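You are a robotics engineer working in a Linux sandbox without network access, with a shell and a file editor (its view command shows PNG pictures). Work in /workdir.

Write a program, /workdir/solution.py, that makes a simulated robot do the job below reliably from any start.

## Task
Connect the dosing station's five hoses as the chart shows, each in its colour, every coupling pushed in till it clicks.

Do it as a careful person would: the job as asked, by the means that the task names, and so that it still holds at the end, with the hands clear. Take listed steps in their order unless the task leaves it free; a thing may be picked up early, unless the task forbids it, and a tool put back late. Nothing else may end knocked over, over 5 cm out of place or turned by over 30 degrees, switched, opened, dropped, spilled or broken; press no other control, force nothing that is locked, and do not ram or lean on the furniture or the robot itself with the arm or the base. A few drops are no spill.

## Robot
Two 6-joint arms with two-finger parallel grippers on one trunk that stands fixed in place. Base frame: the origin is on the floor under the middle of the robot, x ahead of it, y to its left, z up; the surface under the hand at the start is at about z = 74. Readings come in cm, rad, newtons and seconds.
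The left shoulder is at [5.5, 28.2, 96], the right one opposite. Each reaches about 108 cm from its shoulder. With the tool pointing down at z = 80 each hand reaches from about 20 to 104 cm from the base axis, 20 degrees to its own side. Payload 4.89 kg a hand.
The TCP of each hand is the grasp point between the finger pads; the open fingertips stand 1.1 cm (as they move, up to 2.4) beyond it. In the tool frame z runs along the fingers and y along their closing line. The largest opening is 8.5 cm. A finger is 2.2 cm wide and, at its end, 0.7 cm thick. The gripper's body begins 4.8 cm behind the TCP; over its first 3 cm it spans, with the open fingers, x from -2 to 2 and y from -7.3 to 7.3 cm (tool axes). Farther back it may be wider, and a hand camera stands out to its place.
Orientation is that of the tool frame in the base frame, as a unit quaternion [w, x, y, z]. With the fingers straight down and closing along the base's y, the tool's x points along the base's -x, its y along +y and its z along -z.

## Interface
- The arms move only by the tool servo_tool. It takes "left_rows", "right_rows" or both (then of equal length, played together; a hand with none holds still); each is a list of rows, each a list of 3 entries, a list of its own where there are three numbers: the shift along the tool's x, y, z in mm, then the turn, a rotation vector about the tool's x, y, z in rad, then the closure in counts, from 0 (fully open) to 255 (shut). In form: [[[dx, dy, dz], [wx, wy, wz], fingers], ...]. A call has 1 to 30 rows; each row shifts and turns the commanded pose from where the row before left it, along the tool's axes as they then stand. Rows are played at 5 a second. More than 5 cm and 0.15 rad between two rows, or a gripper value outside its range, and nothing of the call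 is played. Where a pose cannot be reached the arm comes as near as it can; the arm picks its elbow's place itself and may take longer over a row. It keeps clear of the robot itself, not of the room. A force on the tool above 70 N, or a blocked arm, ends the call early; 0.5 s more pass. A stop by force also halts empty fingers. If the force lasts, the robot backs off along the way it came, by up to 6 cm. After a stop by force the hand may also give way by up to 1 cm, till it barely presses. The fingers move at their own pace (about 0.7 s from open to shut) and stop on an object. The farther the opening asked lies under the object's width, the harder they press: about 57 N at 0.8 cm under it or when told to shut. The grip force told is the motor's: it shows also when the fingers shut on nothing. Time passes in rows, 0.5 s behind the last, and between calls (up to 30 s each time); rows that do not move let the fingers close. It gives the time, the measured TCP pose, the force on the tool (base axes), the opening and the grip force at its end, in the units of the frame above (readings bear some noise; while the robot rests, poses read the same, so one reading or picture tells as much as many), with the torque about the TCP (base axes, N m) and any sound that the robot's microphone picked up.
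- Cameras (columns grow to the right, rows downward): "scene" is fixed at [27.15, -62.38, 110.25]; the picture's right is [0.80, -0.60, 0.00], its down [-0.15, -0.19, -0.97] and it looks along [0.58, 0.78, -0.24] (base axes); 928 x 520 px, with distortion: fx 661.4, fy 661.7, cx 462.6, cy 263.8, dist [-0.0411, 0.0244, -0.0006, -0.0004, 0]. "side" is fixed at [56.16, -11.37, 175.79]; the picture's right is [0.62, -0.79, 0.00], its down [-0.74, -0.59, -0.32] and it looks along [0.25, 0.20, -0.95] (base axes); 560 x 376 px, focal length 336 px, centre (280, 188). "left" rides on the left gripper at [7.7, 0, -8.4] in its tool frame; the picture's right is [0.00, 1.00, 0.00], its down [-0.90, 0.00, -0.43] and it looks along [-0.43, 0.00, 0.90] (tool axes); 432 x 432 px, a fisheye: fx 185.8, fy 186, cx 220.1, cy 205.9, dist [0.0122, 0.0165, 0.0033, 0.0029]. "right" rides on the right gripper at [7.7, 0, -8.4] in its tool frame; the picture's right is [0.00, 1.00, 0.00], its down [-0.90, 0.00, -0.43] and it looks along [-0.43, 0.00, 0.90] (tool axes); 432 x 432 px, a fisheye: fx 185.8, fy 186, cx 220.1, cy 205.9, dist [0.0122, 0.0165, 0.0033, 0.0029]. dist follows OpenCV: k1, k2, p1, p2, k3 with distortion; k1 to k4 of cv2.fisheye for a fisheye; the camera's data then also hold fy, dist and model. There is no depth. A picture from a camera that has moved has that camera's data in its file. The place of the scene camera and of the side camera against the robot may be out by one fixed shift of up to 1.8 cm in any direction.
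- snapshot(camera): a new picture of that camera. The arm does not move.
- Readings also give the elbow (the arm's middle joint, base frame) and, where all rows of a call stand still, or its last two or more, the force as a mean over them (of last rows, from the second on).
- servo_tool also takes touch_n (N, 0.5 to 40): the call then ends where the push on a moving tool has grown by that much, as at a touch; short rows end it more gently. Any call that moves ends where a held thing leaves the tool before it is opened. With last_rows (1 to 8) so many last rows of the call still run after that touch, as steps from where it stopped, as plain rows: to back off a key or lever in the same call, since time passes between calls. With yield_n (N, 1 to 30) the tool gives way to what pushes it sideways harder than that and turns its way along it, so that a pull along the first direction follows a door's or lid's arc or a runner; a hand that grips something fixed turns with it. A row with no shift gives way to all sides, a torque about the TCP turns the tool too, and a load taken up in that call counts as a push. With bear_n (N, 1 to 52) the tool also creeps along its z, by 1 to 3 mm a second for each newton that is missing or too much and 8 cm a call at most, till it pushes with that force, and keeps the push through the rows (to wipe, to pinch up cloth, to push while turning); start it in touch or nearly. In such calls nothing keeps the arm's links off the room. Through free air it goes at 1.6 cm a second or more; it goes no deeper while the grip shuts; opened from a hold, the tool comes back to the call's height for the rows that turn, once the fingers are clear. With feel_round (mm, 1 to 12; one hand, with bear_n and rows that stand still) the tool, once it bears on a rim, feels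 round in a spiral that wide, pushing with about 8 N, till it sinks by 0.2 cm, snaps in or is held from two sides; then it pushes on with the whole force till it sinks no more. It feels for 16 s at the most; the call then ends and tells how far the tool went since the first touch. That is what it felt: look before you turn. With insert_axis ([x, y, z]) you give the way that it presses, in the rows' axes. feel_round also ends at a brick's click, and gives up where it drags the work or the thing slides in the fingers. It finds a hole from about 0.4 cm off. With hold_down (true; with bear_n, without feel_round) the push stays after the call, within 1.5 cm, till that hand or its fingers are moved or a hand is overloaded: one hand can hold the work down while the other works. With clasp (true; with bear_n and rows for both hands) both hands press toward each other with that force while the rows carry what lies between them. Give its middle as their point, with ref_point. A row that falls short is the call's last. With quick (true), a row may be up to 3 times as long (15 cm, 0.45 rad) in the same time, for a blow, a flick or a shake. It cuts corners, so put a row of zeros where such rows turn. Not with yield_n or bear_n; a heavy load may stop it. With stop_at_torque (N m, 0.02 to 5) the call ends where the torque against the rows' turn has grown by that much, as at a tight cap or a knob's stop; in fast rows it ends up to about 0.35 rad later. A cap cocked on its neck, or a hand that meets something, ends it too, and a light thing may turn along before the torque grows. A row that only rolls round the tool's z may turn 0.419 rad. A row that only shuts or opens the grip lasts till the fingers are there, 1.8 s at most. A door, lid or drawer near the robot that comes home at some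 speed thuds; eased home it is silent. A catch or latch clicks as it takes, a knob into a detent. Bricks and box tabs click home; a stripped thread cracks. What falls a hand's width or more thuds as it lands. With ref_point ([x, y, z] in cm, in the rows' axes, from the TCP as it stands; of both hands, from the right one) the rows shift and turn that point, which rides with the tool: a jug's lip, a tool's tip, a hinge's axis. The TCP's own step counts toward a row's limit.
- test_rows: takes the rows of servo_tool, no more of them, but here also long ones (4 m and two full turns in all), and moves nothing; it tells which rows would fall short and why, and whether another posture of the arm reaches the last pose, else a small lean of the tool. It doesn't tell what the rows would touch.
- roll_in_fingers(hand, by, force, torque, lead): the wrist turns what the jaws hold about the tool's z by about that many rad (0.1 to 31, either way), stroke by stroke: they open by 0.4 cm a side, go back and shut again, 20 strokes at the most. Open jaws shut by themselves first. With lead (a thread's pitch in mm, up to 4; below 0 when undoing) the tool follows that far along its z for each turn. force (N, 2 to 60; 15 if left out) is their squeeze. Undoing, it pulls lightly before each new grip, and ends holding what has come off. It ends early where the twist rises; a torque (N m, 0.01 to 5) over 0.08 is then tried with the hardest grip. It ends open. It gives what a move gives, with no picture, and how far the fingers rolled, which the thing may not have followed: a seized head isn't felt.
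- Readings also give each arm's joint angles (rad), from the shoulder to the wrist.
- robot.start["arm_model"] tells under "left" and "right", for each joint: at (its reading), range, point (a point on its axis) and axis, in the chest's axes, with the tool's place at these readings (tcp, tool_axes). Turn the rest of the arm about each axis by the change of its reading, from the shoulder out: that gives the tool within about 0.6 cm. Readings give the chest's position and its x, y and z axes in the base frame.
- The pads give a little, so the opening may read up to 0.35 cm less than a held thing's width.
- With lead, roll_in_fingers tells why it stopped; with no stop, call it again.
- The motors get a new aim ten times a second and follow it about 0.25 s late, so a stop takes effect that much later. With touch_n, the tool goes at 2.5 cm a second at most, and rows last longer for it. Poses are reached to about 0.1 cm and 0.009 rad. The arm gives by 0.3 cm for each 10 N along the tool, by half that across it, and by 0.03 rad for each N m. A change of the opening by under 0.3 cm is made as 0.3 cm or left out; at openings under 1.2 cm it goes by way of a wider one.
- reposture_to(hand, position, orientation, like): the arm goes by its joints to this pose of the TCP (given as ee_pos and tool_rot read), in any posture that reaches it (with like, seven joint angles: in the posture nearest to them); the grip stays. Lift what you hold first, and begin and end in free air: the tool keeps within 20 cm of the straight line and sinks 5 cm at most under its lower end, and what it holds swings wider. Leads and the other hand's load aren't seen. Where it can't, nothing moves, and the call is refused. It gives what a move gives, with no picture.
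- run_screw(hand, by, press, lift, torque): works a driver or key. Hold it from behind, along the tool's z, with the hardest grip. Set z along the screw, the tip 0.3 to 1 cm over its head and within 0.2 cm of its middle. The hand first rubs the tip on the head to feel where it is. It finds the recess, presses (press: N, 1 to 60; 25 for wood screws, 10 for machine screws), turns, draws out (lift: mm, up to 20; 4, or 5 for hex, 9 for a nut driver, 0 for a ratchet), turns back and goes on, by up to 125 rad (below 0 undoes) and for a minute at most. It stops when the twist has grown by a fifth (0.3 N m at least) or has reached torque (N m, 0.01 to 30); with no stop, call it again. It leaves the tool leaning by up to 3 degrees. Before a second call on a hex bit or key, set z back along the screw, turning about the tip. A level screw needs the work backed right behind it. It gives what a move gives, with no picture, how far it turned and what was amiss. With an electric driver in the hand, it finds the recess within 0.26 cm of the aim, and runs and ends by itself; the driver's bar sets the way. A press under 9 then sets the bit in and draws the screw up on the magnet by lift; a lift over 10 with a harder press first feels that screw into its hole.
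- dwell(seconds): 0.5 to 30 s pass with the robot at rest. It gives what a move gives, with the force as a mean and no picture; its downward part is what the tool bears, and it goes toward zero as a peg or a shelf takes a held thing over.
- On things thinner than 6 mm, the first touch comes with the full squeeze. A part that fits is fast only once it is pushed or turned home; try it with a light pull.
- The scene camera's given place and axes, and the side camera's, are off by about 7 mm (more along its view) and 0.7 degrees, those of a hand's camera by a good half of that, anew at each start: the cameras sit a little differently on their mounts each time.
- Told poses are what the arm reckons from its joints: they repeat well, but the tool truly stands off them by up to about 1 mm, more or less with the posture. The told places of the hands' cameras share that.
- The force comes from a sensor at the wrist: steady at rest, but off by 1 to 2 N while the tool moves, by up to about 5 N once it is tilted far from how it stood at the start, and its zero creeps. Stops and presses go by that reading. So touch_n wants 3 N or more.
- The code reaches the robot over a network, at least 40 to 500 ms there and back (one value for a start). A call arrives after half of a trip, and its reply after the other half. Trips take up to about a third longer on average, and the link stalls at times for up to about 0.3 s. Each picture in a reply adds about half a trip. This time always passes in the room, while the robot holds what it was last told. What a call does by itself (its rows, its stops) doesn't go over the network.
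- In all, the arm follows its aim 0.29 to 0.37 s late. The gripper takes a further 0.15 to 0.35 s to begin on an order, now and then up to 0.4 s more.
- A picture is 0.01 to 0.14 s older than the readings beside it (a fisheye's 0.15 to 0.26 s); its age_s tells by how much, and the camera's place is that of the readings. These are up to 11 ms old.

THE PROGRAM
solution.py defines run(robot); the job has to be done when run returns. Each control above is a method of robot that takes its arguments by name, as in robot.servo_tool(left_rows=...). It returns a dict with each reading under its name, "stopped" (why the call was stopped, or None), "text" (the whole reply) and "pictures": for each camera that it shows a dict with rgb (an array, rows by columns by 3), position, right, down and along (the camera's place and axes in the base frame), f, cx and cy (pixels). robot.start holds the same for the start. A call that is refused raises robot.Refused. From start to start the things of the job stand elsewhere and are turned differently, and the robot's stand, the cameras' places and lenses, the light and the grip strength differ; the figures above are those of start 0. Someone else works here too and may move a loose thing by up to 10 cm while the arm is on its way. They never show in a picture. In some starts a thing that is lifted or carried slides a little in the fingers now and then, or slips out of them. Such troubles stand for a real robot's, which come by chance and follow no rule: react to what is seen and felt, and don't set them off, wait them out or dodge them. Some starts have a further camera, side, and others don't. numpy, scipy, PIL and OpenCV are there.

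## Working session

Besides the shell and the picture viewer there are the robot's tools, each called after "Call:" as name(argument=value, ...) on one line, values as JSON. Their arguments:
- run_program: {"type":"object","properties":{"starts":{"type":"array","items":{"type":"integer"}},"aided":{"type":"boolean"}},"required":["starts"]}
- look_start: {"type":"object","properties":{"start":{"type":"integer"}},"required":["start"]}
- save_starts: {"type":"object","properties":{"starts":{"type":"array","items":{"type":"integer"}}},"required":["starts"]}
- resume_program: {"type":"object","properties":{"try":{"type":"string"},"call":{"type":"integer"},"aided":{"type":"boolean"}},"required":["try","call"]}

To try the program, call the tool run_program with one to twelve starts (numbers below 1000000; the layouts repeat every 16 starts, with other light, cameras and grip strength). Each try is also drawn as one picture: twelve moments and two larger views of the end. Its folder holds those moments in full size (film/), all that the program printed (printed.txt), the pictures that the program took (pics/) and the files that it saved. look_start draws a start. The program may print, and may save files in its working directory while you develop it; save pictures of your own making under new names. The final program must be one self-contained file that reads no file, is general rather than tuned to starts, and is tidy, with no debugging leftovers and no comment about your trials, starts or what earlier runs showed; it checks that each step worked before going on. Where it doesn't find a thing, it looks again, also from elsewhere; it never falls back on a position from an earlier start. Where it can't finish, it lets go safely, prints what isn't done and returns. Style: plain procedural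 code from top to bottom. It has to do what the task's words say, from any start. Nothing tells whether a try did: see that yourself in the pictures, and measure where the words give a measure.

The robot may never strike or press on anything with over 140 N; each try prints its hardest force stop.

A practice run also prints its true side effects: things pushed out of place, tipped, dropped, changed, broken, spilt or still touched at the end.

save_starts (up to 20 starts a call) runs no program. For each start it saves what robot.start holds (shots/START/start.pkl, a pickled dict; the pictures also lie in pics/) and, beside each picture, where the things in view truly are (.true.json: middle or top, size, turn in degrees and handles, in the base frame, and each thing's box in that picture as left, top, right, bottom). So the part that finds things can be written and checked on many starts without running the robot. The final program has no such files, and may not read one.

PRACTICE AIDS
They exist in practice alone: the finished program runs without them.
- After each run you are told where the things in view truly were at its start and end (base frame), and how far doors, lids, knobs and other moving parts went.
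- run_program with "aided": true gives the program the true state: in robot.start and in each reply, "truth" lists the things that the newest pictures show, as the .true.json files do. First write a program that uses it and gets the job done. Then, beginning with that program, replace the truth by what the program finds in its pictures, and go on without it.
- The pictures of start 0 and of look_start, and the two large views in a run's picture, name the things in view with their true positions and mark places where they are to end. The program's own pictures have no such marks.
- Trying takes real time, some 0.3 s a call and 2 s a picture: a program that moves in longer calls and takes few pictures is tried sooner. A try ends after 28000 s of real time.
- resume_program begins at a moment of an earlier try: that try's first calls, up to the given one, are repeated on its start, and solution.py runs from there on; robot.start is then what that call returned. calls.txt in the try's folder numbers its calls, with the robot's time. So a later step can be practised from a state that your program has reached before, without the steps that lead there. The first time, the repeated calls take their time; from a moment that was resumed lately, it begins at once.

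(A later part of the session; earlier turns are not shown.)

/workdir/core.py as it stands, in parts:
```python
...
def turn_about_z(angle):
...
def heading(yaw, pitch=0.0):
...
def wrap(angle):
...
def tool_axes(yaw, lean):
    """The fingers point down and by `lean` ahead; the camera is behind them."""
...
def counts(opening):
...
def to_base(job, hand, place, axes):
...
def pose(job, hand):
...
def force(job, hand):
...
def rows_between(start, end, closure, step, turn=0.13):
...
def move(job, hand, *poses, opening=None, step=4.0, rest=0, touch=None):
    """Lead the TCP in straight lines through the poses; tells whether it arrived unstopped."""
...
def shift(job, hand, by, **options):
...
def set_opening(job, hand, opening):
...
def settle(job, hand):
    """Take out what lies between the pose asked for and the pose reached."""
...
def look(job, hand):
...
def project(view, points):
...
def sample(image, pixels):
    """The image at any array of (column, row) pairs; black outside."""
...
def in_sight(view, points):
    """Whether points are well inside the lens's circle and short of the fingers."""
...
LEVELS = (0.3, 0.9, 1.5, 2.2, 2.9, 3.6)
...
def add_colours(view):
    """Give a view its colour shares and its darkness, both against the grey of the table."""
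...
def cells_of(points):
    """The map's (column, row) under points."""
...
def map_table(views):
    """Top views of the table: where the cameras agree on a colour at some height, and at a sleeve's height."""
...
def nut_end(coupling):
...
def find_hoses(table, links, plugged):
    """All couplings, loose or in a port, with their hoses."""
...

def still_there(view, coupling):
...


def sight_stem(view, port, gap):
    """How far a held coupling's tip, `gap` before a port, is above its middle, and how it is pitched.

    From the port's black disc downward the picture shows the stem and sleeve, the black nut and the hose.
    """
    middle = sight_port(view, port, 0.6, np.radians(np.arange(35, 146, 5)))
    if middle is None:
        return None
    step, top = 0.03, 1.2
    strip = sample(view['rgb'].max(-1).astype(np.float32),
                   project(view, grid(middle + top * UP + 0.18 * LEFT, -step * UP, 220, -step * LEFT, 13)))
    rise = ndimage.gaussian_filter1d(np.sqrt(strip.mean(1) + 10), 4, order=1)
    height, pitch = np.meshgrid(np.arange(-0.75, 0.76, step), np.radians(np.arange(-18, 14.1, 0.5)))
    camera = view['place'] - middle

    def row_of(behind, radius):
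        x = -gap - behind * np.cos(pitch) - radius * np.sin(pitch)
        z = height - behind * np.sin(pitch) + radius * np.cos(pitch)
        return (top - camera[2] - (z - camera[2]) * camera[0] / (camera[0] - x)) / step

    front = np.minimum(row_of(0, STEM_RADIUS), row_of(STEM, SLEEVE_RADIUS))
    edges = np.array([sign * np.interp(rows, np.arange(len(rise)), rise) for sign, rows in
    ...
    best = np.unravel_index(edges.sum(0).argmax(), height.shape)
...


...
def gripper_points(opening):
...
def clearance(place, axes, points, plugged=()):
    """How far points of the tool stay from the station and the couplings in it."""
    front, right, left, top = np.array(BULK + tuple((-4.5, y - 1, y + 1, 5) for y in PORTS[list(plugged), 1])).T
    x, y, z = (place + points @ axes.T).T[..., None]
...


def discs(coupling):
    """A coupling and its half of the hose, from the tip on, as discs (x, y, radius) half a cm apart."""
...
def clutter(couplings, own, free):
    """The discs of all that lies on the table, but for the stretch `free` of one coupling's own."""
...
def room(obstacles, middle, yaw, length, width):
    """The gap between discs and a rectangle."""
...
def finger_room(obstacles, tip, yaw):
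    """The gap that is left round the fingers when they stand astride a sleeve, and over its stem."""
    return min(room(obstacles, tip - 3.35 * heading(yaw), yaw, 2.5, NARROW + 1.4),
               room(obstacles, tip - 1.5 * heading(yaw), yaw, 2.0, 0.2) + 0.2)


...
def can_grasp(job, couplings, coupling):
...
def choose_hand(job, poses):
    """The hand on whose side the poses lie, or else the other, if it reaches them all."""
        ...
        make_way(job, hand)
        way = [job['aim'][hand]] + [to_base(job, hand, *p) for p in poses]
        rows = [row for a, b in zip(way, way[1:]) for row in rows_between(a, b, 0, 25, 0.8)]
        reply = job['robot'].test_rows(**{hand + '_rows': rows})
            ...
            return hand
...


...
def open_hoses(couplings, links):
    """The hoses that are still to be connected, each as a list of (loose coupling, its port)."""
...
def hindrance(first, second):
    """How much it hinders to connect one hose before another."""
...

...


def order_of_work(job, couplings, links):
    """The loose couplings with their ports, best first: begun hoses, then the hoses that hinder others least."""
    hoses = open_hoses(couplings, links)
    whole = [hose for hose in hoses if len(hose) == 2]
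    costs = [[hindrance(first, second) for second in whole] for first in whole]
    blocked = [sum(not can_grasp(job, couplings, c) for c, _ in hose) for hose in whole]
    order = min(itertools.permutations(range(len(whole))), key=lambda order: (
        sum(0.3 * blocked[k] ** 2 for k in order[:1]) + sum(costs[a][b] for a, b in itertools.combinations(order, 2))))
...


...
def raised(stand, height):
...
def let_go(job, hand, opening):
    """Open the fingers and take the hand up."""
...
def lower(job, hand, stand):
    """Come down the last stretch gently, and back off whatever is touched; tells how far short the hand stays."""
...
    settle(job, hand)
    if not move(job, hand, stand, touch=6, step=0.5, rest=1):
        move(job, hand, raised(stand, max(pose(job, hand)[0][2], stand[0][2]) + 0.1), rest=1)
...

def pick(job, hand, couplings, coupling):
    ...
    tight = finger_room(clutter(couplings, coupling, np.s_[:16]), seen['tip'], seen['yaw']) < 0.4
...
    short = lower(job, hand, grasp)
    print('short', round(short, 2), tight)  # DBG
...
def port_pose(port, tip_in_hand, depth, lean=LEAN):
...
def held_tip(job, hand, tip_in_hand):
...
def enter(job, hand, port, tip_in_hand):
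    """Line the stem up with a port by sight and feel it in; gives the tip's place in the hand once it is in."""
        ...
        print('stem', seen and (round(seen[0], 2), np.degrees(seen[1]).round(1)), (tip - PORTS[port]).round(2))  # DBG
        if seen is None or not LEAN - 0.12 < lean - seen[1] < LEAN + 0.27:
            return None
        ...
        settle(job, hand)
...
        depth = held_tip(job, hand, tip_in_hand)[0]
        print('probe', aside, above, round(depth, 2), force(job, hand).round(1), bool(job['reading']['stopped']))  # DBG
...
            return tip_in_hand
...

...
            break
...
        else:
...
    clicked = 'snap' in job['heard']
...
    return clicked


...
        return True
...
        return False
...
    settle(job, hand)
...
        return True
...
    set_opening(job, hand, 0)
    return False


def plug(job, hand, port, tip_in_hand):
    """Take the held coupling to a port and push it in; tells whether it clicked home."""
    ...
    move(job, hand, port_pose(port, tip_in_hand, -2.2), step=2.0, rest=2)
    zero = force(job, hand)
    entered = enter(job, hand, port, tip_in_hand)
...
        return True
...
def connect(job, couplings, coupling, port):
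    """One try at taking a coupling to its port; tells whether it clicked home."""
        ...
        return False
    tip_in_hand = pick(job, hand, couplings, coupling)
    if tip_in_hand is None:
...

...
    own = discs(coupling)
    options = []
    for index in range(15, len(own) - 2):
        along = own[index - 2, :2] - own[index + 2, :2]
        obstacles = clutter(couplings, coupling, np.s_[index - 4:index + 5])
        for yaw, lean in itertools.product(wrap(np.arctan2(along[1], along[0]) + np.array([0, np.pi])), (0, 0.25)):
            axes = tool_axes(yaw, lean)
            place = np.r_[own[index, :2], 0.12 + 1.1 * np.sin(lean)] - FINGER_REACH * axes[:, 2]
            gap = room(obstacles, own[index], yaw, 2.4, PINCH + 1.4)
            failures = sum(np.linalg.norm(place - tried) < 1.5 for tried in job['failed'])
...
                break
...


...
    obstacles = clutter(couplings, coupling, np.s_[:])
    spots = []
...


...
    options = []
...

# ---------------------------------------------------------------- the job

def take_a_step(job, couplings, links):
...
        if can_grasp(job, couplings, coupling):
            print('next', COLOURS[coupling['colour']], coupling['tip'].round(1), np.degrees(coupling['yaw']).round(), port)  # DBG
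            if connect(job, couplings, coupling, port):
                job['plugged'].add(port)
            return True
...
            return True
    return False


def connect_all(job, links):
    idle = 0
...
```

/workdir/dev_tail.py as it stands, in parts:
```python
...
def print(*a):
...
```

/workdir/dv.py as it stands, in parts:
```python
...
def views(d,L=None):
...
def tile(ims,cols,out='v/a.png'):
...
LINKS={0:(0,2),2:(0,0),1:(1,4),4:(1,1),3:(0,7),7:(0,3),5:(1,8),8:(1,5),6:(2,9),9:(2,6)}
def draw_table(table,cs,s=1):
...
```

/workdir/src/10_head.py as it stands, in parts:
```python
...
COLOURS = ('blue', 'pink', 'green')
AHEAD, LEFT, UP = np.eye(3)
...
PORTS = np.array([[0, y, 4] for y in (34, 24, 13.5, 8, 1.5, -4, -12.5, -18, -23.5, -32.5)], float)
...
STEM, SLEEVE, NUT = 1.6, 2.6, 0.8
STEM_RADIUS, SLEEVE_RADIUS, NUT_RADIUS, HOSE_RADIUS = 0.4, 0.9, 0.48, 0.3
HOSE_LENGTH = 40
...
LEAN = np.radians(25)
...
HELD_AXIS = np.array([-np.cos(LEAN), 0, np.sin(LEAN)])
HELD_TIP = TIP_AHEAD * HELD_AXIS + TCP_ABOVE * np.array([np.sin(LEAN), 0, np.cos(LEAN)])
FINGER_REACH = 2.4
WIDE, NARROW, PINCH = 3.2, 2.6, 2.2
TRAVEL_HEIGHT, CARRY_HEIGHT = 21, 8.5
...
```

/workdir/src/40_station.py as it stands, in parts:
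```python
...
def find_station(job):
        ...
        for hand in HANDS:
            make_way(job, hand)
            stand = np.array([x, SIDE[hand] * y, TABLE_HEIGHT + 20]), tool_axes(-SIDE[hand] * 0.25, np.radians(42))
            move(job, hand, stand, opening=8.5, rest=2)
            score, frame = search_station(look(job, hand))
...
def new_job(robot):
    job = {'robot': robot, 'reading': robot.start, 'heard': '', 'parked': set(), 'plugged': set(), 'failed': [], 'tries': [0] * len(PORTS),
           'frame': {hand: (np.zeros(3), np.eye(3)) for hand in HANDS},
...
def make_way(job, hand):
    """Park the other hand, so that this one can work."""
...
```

View /workdir/v/a.png

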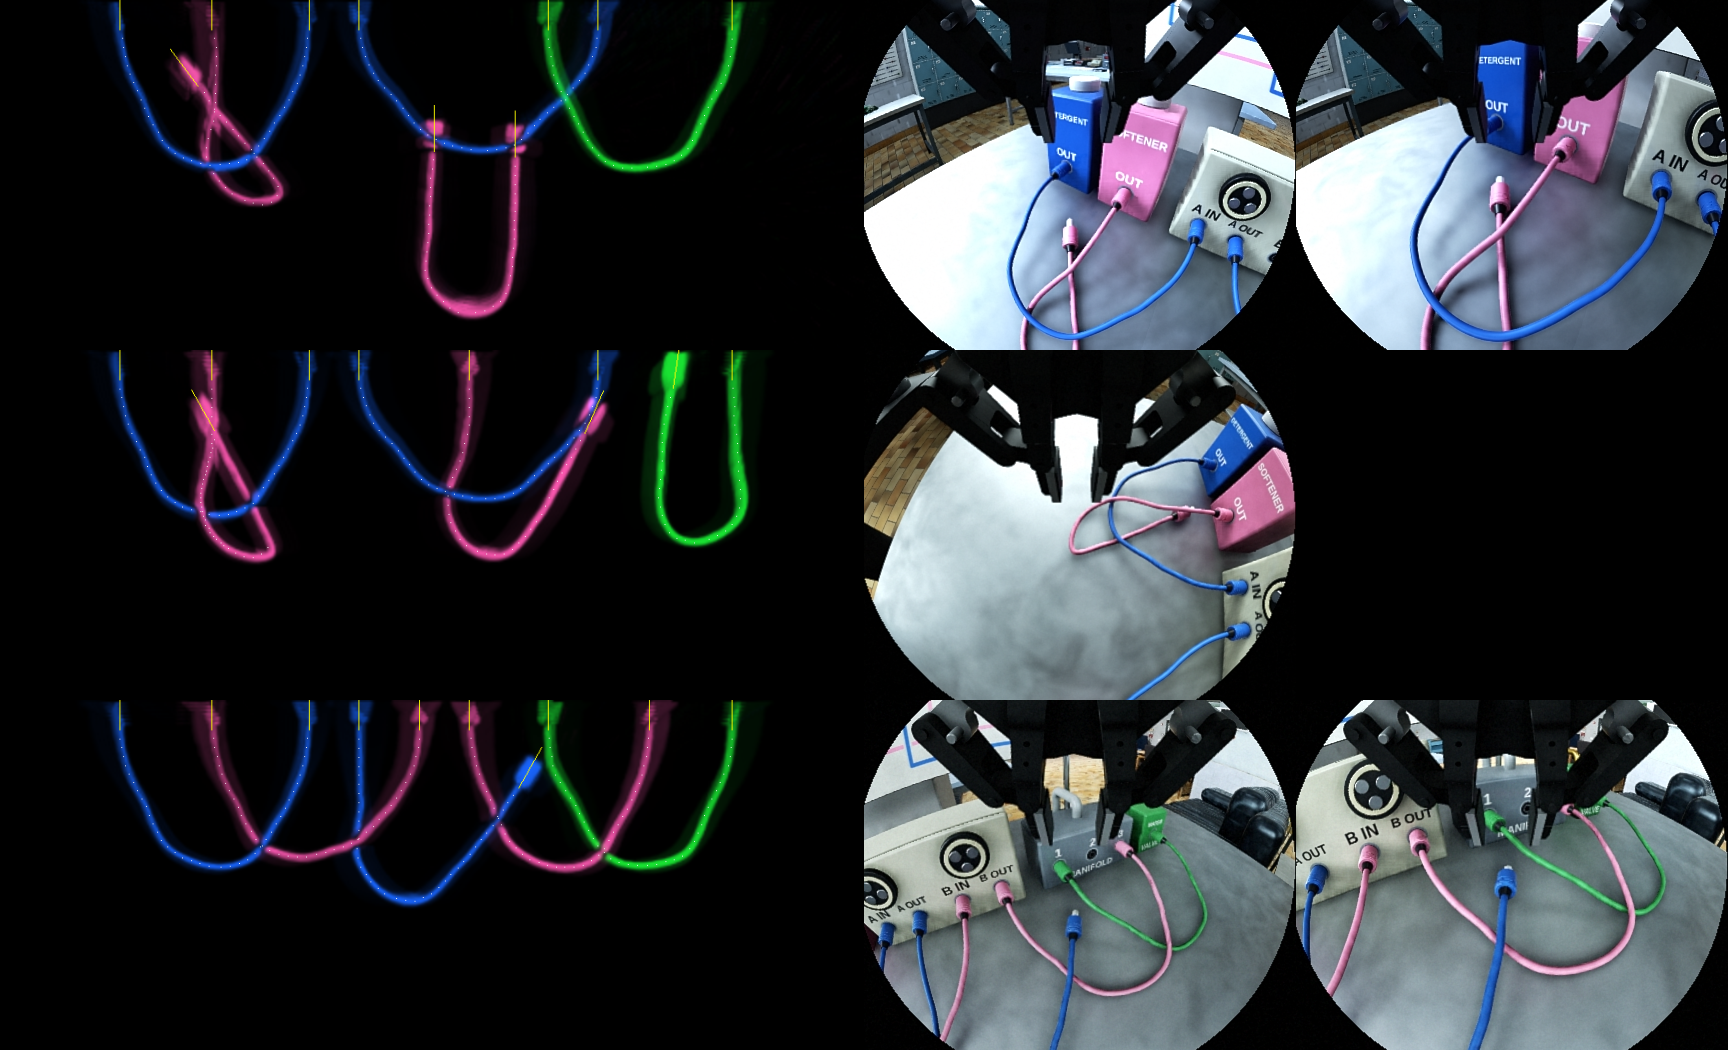

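```bash
cd /workdir && cat > ed.py <<'E'
def sub(path,a,b,new):
    path='src/'+path;s=open(path).read(); i=s.index(a); j=s.index(b,i) if b else len(s)
    open(path,'w').write(s[:i]+new+s[j:])
def rep(path,a,new):
    path='src/'+path;s=open(path).read(); assert a in s,a
    open(path,'w').write(s.replace(a,new))
E
python3 - <<'E'
from ed import *
sub('60_close.py','def still_there','def sight_stem','''def still_there(view, coupling):
    """Whether the hose lies in a view about as it was traced."""
    way = coupling['way'][:len(coupling['way']) // 2]
    around = list(itertools.product((-0.5, 0, 0.5), (-0.5, 0, 0.5), LEVELS))
    points = np.c_[way, np.zeros(len(way))][:, None] + around
    found = sample(view['colours'], project(view, points))[..., coupling['colour']].max(1) > 0.3
    shown = in_sight(view, points).all(1)
    return shown.sum() < 8 or found[shown].mean() > 0.5


''')
rep('70_plan.py',"(-3.4, y - 1, y + 1, 5)","(-4.5, y - 1, y + 1, 5)")
rep('70_plan.py',"""        way = [job['aim'][hand]] + [to_base(job, hand, *p) for p in poses]
        rows = [row for a, b in zip(way, way[1:]) for row in rows_between(a, b, 0, 25, 0.8)]""","""        make_way(job, hand)
        way = [job['aim'][hand]] + [to_base(job, hand, *p) for p in poses]
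        rows = [row for a, b in zip(way, way[1:]) for row in rows_between(a, b, 0, 25, 0.8)]""")
sub('70_plan.py','def order_of_work',None,'''def first_ends(hose):
    """The ends that may go in first, best first: the other end must not come to lie under the hose."""
    (left, left_port), (right, right_port) = hose
    spreads = (PORTS[left_port, 1] - right['tip'][1], left['tip'][1] - PORTS[right_port, 1])
    order = sorted((0, 1), key=lambda k: 4 * max(0, 9 - spreads[k]) + max(0, spreads[k] - 14))
    return [hose[k] for k in order if k == order[0] or spreads[k] > 7]


def order_of_work(job, couplings, links):
    """The loose couplings with their ports, best first: begun hoses, then the hoses that hinder others least."""
    hoses = open_hoses(couplings, links)
    whole = [hose for hose in hoses if len(hose) == 2]
    costs = [[hindrance(first, second) for second in whole] for first in whole]
    blocked = [sum(not can_grasp(job, couplings, c) for c, _ in hose) for hose in whole]
    order = min(itertools.permutations(range(len(whole))), key=lambda order: (
        sum(0.3 * blocked[k] ** 2 for k in order[:1]) + sum(costs[a][b] for a, b in itertools.combinations(order, 2))))
    begun = [hose[0] for hose in hoses if len(hose) == 1]
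    work = begun + [end for k in order for end in first_ends(whole[k])]
    return sorted(work, key=lambda end: (job['tries'][end[1]] // 4, all(end is not other for other in begun),
                                         not can_grasp(job, couplings, end[0])))
''')
rep('40_station.py',"'failed': [],","'failed': [], 'tries': [0] * len(PORTS),")
P='80_act.py'
rep(P,"""    move(job, hand, raised(stand, stand[0][2] + 2.0), rest=1)
""","""    move(job, hand, raised(stand, stand[0][2] + 3.5), rest=1)
    settle(job, hand)
""")
rep(P,"    move(job, hand, raised(grasp, 5.5), opening=NARROW if tight else WIDE)\n","    job['closure'][hand] = counts(NARROW if tight else WIDE)\n")
rep(P,"lean - seen[1] < LEAN + 0.2:","lean - seen[1] < LEAN + 0.27:")
rep(P,"shift(job, hand, 1.3 * AHEAD, touch=16, step=0.13, rest=1)","shift(job, hand, 1.75 * AHEAD, touch=16, step=0.13, rest=1)")
rep(P,"if depth > 0.4:","if depth > 0.45:")
rep('60_close.py',"np.radians(np.arange(-14, 14.1, 0.5))","np.radians(np.arange(-18, 14.1, 0.5))")
sub(P,'def push_home','def plug','''def press(job, hand, zero, limit, farthest):
    """Push on a little harder at a time, giving way to the sides and rocking at the limit; tells whether it clicked."""
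    rocks = [(0, 0.12), (0, 0.12), (0, -0.2), (0, -0.16), (0.12, 0.16), (-0.24, 0), (0.12, 0.12)]
    for _ in range(40):
        felt = force(job, hand) - zero
        print('push', round(pose(job, hand)[0][0] - farthest, 2), felt.round(1), job['heard'])  # DBG
        if 'snap' in job['heard'] or pose(job, hand)[0][0] > farthest or not rocks:
            break
        if -felt[0] < limit:
            shift(job, hand, np.array([0.2, 0.012 * felt[1], 0.02 * felt[2] + 0.02]), rest=1)
        else:
            shift(job, hand, np.r_[0, rocks.pop(0)], rest=1)
    clicked = 'snap' in job['heard']
    shift(job, hand, felt[0] * np.array([0.035, 0, 0.003]), rest=1)
    print('eased' if clicked else 'stuck', (force(job, hand) - zero).round(1))  # DBG
    return clicked


def push_home(job, hand, port, tip_in_hand, zero):
    """Push a coupling whose stem is in its port till it clicks: in the grip, or else from behind its sleeve."""
    play = STEM + 0.3 - held_tip(job, hand, tip_in_hand)[0]
    if press(job, hand, zero, 26, pose(job, hand)[0][0] + play):
        return True
    if held_tip(job, hand, tip_in_hand)[0] < 0.7:
        return False
    finger_edge = np.array([-1.1, 0, FINGER_REACH])
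    move(job, hand, opening=NARROW, rest=2)
    move(job, hand, port_pose(port, finger_edge, -SLEEVE - 1.3), step=1.0, rest=1)
    settle(job, hand)
    set_opening(job, hand, 1.25)
    if press(job, hand, force(job, hand), 52, port_pose(port, finger_edge, 0.6 - SLEEVE)[0][0]):
        return True
    set_opening(job, hand, NARROW)
    move(job, hand, port_pose(port, HELD_TIP, 1.0), step=1.0, rest=1)
    set_opening(job, hand, 0)
    return False


''')
rep(P,"""    zero = force(job, hand)[0]
    entered = enter(job, hand, port, tip_in_hand)
    if entered is not None and push_home(job, hand, entered, zero):""","""    zero = force(job, hand)
    entered = enter(job, hand, port, tip_in_hand)
    if entered is not None and push_home(job, hand, port, entered, zero):""")
rep(P,"""    make_way(job, hand)
    tip_in_hand = pick""","""    tip_in_hand = pick""")
sub(P,'def hose_grasp','# ---------------------------------------------------------------- the job','''def pinches(job, couplings, coupling):
    """The poses in which the fingers can pinch a coupling's hose, as (cost, hose left beyond, pose)."""
    own = discs(coupling)
    options = []
    for index in range(15, len(own) - 2):
        along = own[index - 2, :2] - own[index + 2, :2]
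        obstacles = clutter(couplings, coupling, np.s_[index - 4:index + 5])
        for yaw, lean in itertools.product(wrap(np.arctan2(along[1], along[0]) + np.array([0, np.pi])), (0, 0.25)):
            axes = tool_axes(yaw, lean)
            place = np.r_[own[index, :2], 0.12 + 1.1 * np.sin(lean)] - FINGER_REACH * axes[:, 2]
            gap = room(obstacles, own[index], yaw, 2.4, PINCH + 1.4)
            failures = sum(np.linalg.norm(place - tried) < 1.5 for tried in job['failed'])
            if gap > -0.4 and abs(yaw) < 2 and clearance(place, axes, gripper_points(PINCH), job['plugged']) > 0.7:
                cost = 0.4 * index + 20 * max(0, 0.5 - gap) + 8 * lean + 10 * failures
                options.append((cost, HOSE_LENGTH + 5 - 0.5 * index, np.arctan2(-along[1], -along[0]), (place, axes)))
                break
    return options


def open_spots(couplings, coupling, port):
    """Places in the open for a coupling, as rows (x, y, yaw, cost)."""
    obstacles = clutter(couplings, coupling, np.s_[:])
    spots = []
    for x, y, yaw in itertools.product(np.arange(-28, -4, 1.5), coupling['tip'][1] + np.arange(-18, 18.1, 1.5), np.arange(-1.2, 1.3, 0.3)):
        distance = np.hypot(x - coupling['tip'][0], y - coupling['tip'][1])
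        if x < -4.5 - 4 * abs(yaw) and distance > 2.5 and abs(y) < 42:
            gap = finger_room(obstacles, np.array([x, y, 0]), yaw)
            spots.append((x, y, yaw, 0.7 * distance + 0.3 * abs(y - PORTS[port, 1]) + 3 * abs(yaw) - 9 * min(gap, 2.2)))
    return np.array(sorted(spots, key=lambda spot: spot[3])[:500])


def plan_drag(job, couplings, coupling, port):
    """Where to pinch a hose, where to take it, and whether the way there crosses a connected hose."""
    fixed = [c for c in couplings if c['port'] is not None or (c['mate'] is not None and c['mate']['port'] is not None)]
    fences = np.vstack([discs(c)[:, :2] for c in fixed if c is not coupling and c is not coupling['mate']] + [[99, 0]])
    tether = nut_end(coupling['mate'])[:2] if any(c is coupling for c in fixed) else None
    spots = open_spots(couplings, coupling, port)
    options = []
    for pinch_cost, beyond, onward, (place, axes) in pinches(job, couplings, coupling)[::2]:
        for x, y, yaw, cost in spots:
            twist = np.clip(wrap(yaw - coupling['yaw']), -1.7, 1.7)
            turn = turn_about_z(twist)
            goal = np.array([x, y, SLEEVE_RADIUS]) + turn @ (place - coupling['tip'])
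            line = (goal - place)[:2]
            part = np.clip((fences - place[:2]) @ line / (line @ line + 1e-6), 0, 1)
            crossing = np.linalg.norm(place[:2] + part[:, None] * line - fences, axis=1).min() < 1.3
            if tether is not None:
                home = tether - goal[:2]
                cost += 6 * max(0, np.linalg.norm(home) + 2.5 * abs(wrap(np.arctan2(home[1], home[0]) - onward - twist)) - beyond)
            if (turn @ axes)[1, 1] > -0.5:
                options.append((pinch_cost + cost + 2 * abs(twist) + 22 * crossing, (place, axes), (goal, turn @ axes), crossing))
    for _, *plan in sorted(options, key=lambda option: option[0]):
        if clearance(*plan[1], gripper_points(PINCH), job['plugged']) > 1:
            return plan
    return None


def free_coupling(job, couplings, coupling, port):
    """Draw a coupling that the fingers can't get at into the open by its hose; tells whether that was tried."""
    plan = plan_drag(job, couplings, coupling, port)
    if plan is None:
        return False
    grasp, goal, crossing = plan
    job['failed'].append(grasp[0])
    hand = choose_hand(job, [raised(grasp, TRAVEL_HEIGHT), grasp, goal])
    print('free', hand, COLOURS[coupling['colour']], coupling['tip'].round(1), np.degrees(coupling['yaw']).round(), port, grasp[0].round(1), goal[0].round(1), np.degrees(Rotation.from_matrix(goal[1] @ grasp[1].T).as_rotvec()[2]).round(), crossing)  # DBG
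    if hand is None:
        return False
    move(job, hand, raised(grasp, TRAVEL_HEIGHT), raised(grasp, 12), opening=PINCH, rest=2)
    if still_there(add_colours(look(job, hand)), coupling) and lower(job, hand, grasp) < 0.9:
        width = set_opening(job, hand, 0.2)
        print('pinched', width)  # DBG
        if 0.25 < width < 0.9:
            height = grasp[0][2] + (5 if crossing else 2)
            for stand in (raised(grasp, height), raised(goal, height), raised(goal, grasp[0][2] + 1)):
                if not move(job, hand, stand, step=0.5, touch=9):
                    print('snag')  # DBG
                    break
    let_go(job, hand, PINCH)
    return True


''')
sub(P,'def take_a_step','def connect_all','''def take_a_step(job, couplings, links):
    """Plug in the next coupling, or first free it; tells whether there was anything to do."""
    for coupling, port in order_of_work(job, couplings, links):
        job['tries'][port] += 1
        if can_grasp(job, couplings, coupling):
            print('next', COLOURS[coupling['colour']], coupling['tip'].round(1), np.degrees(coupling['yaw']).round(), port)  # DBG
            if connect(job, couplings, coupling, port):
                job['plugged'].add(port)
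            return True
        if free_coupling(job, couplings, coupling, port):
            return True
    return False


''')
rep('10_head.py',"TIP_AHEAD, TCP_ABOVE = 4.1, 1.85","TIP_AHEAD, TCP_ABOVE = 4.0, 1.85")
rep('70_plan.py',"tip - 3.45 * heading(yaw)","tip - 3.35 * heading(yaw)")
E
python3 build.py dev exp2.py; cat > scene.py <<'E'
from dv import *
from core import *
import sys,time
ims=[]
for a in sys.argv[1:]:
    d,c=a.split(':');c=int(c)
    V=views('runs/'+d)
    S=[v for v in V if 'survey' in v['stack'] and v['call']<=c][-4:]
    T=map_table([add_colours(v) for v in S]);cs=find_hoses(T,LINKS,S[-1]['plugged'])
    im=draw_table(T,cs,2);P=lambda p:tuple(int(round(q)) for q in (cells_of(np.asarray(p))+.5)*2-.5)
    job={'failed':[],'plugged':S[-1]['plugged'],'tries':[0]*10}
    for k,p in order_of_work(job,cs,LINKS)[:1]:
        cv2.putText(im,str(p),P(k['tip']),0,.6,(255,255,255),1)
        if not can_grasp(job,cs,k):
            t=time.time();pl=plan_drag(job,cs,k,p)
            if pl:
                g,s,x=pl;tip=s[0]+s[1]@g[1].T@(k['tip']-g[0]);ax=s[1]@g[1].T@heading(k['yaw'])
                cv2.arrowedLine(im,P(g[0]),P(s[0]),(255,0,0),1);cv2.line(im,P(tip),P(tip-5*ax),(255,160,0),3)
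                print(a,x,round(time.time()-t,1))
    cv2.putText(im,a,(140,350),0,.7,(255,255,255),1)
    ims.append(cv2.resize(im[:380,130:1070],(658,266),interpolation=cv2.INTER_AREA))
tile(ims,3 if len(ims)>4 else 2)
E
python3 scene.py 008_start7:316 008_start3:400 008_start3:382 008_start2:489 008_start2:546 008_start6:783 008_start6:892 008_start5:441 008_start0:534 008_start0:588 007_start8:72 008_start1:655
```

```text
008_start3:400 False 0.4
008_start3:382 False 0.5
008_start2:489 False 0.6
008_start2:546 False 0.7
008_start6:783 False 0.7
008_start6:892 False 0.6
008_start5:441 False 0.7
008_start0:534 False 0.7
008_start0:588 False 0.7
```

View /workdir/v/a.png

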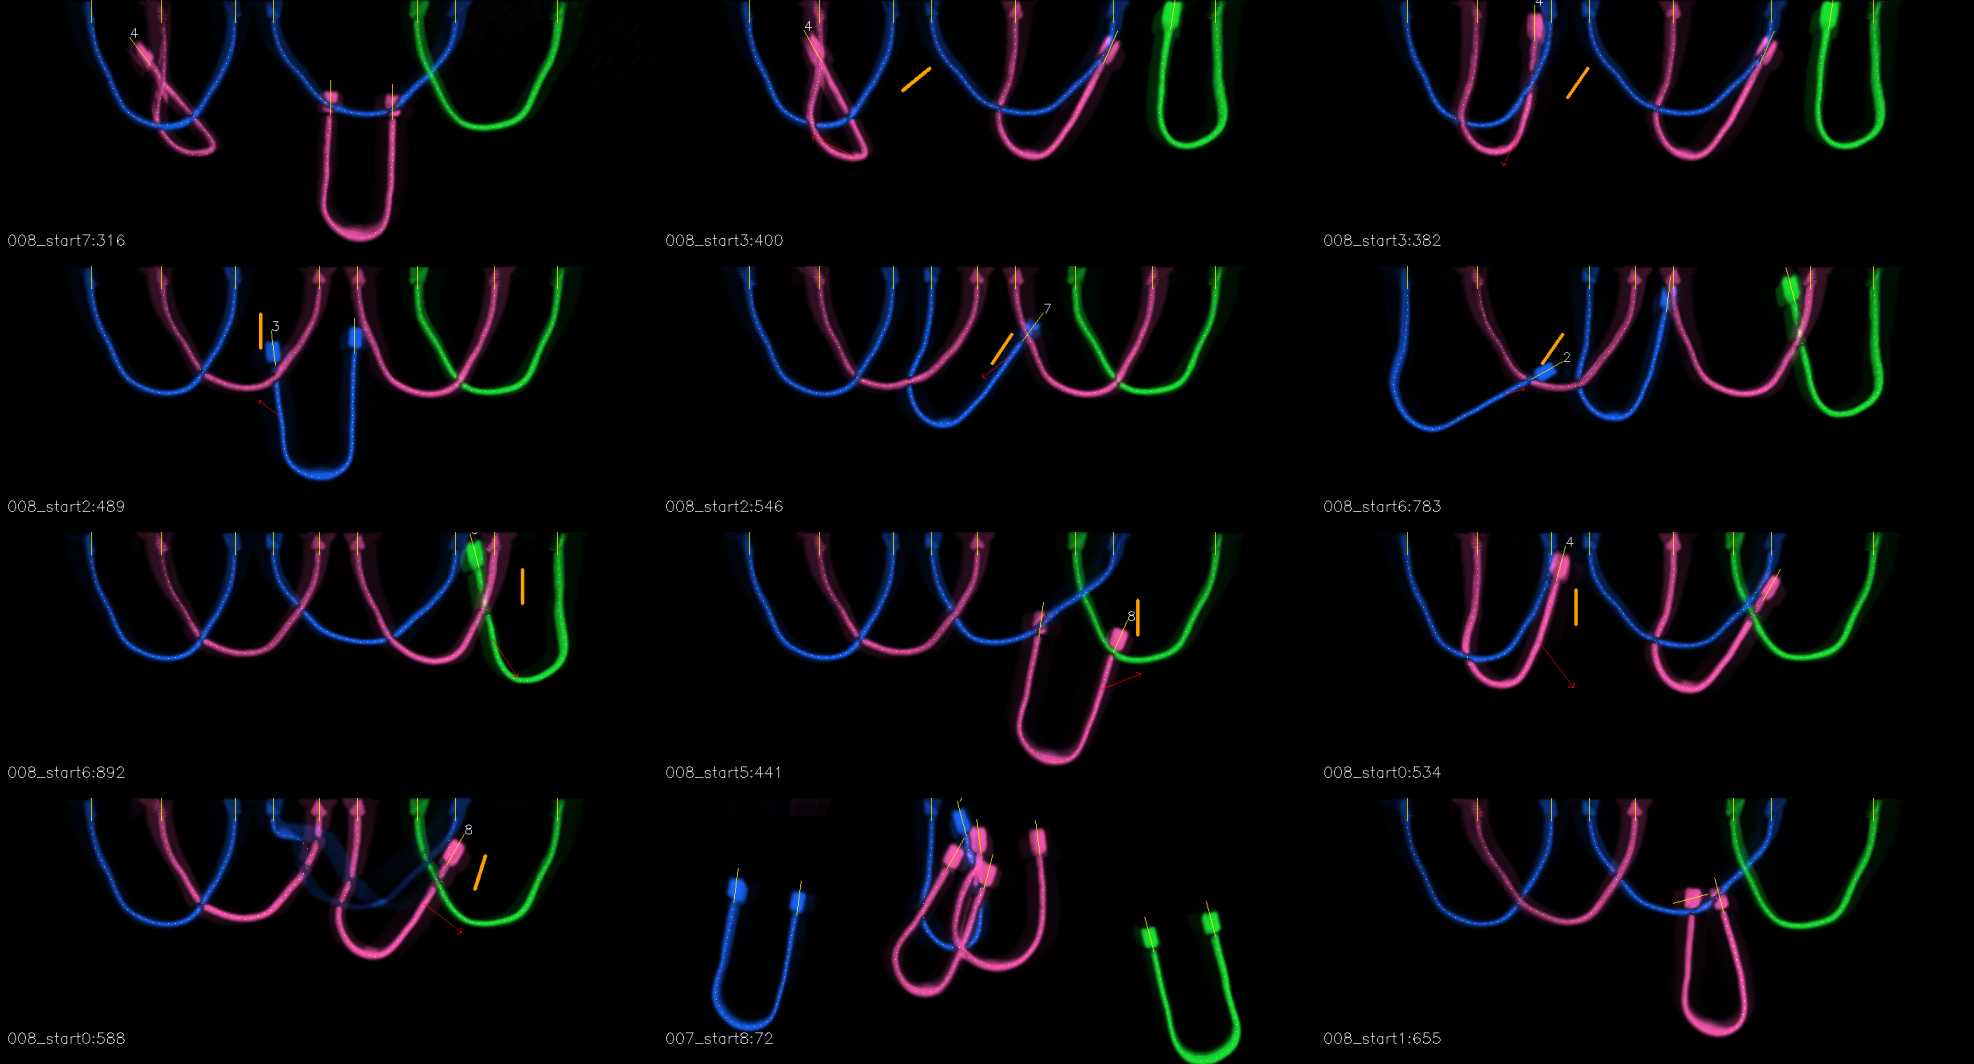

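```bash
cd /workdir && wc -l src/*.py && ls runs | tail -20
```

```text
   40 src/10_head.py
  105 src/20_motion.py
   57 src/30_camera.py
  130 src/40_station.py
   44 src/45_chart.py
  166 src/50_table.py
   97 src/60_close.py
  140 src/70_plan.py
  335 src/80_act.py
 1114 total
004_start0
005_start0
006_start1
006_start10
006_start14
006_start6
006_start7
006_start8
007_start1
007_start14
007_start7
007_start8
008_start0
008_start1
008_start2
008_start3
008_start4
008_start5
008_start6
008_start7
```

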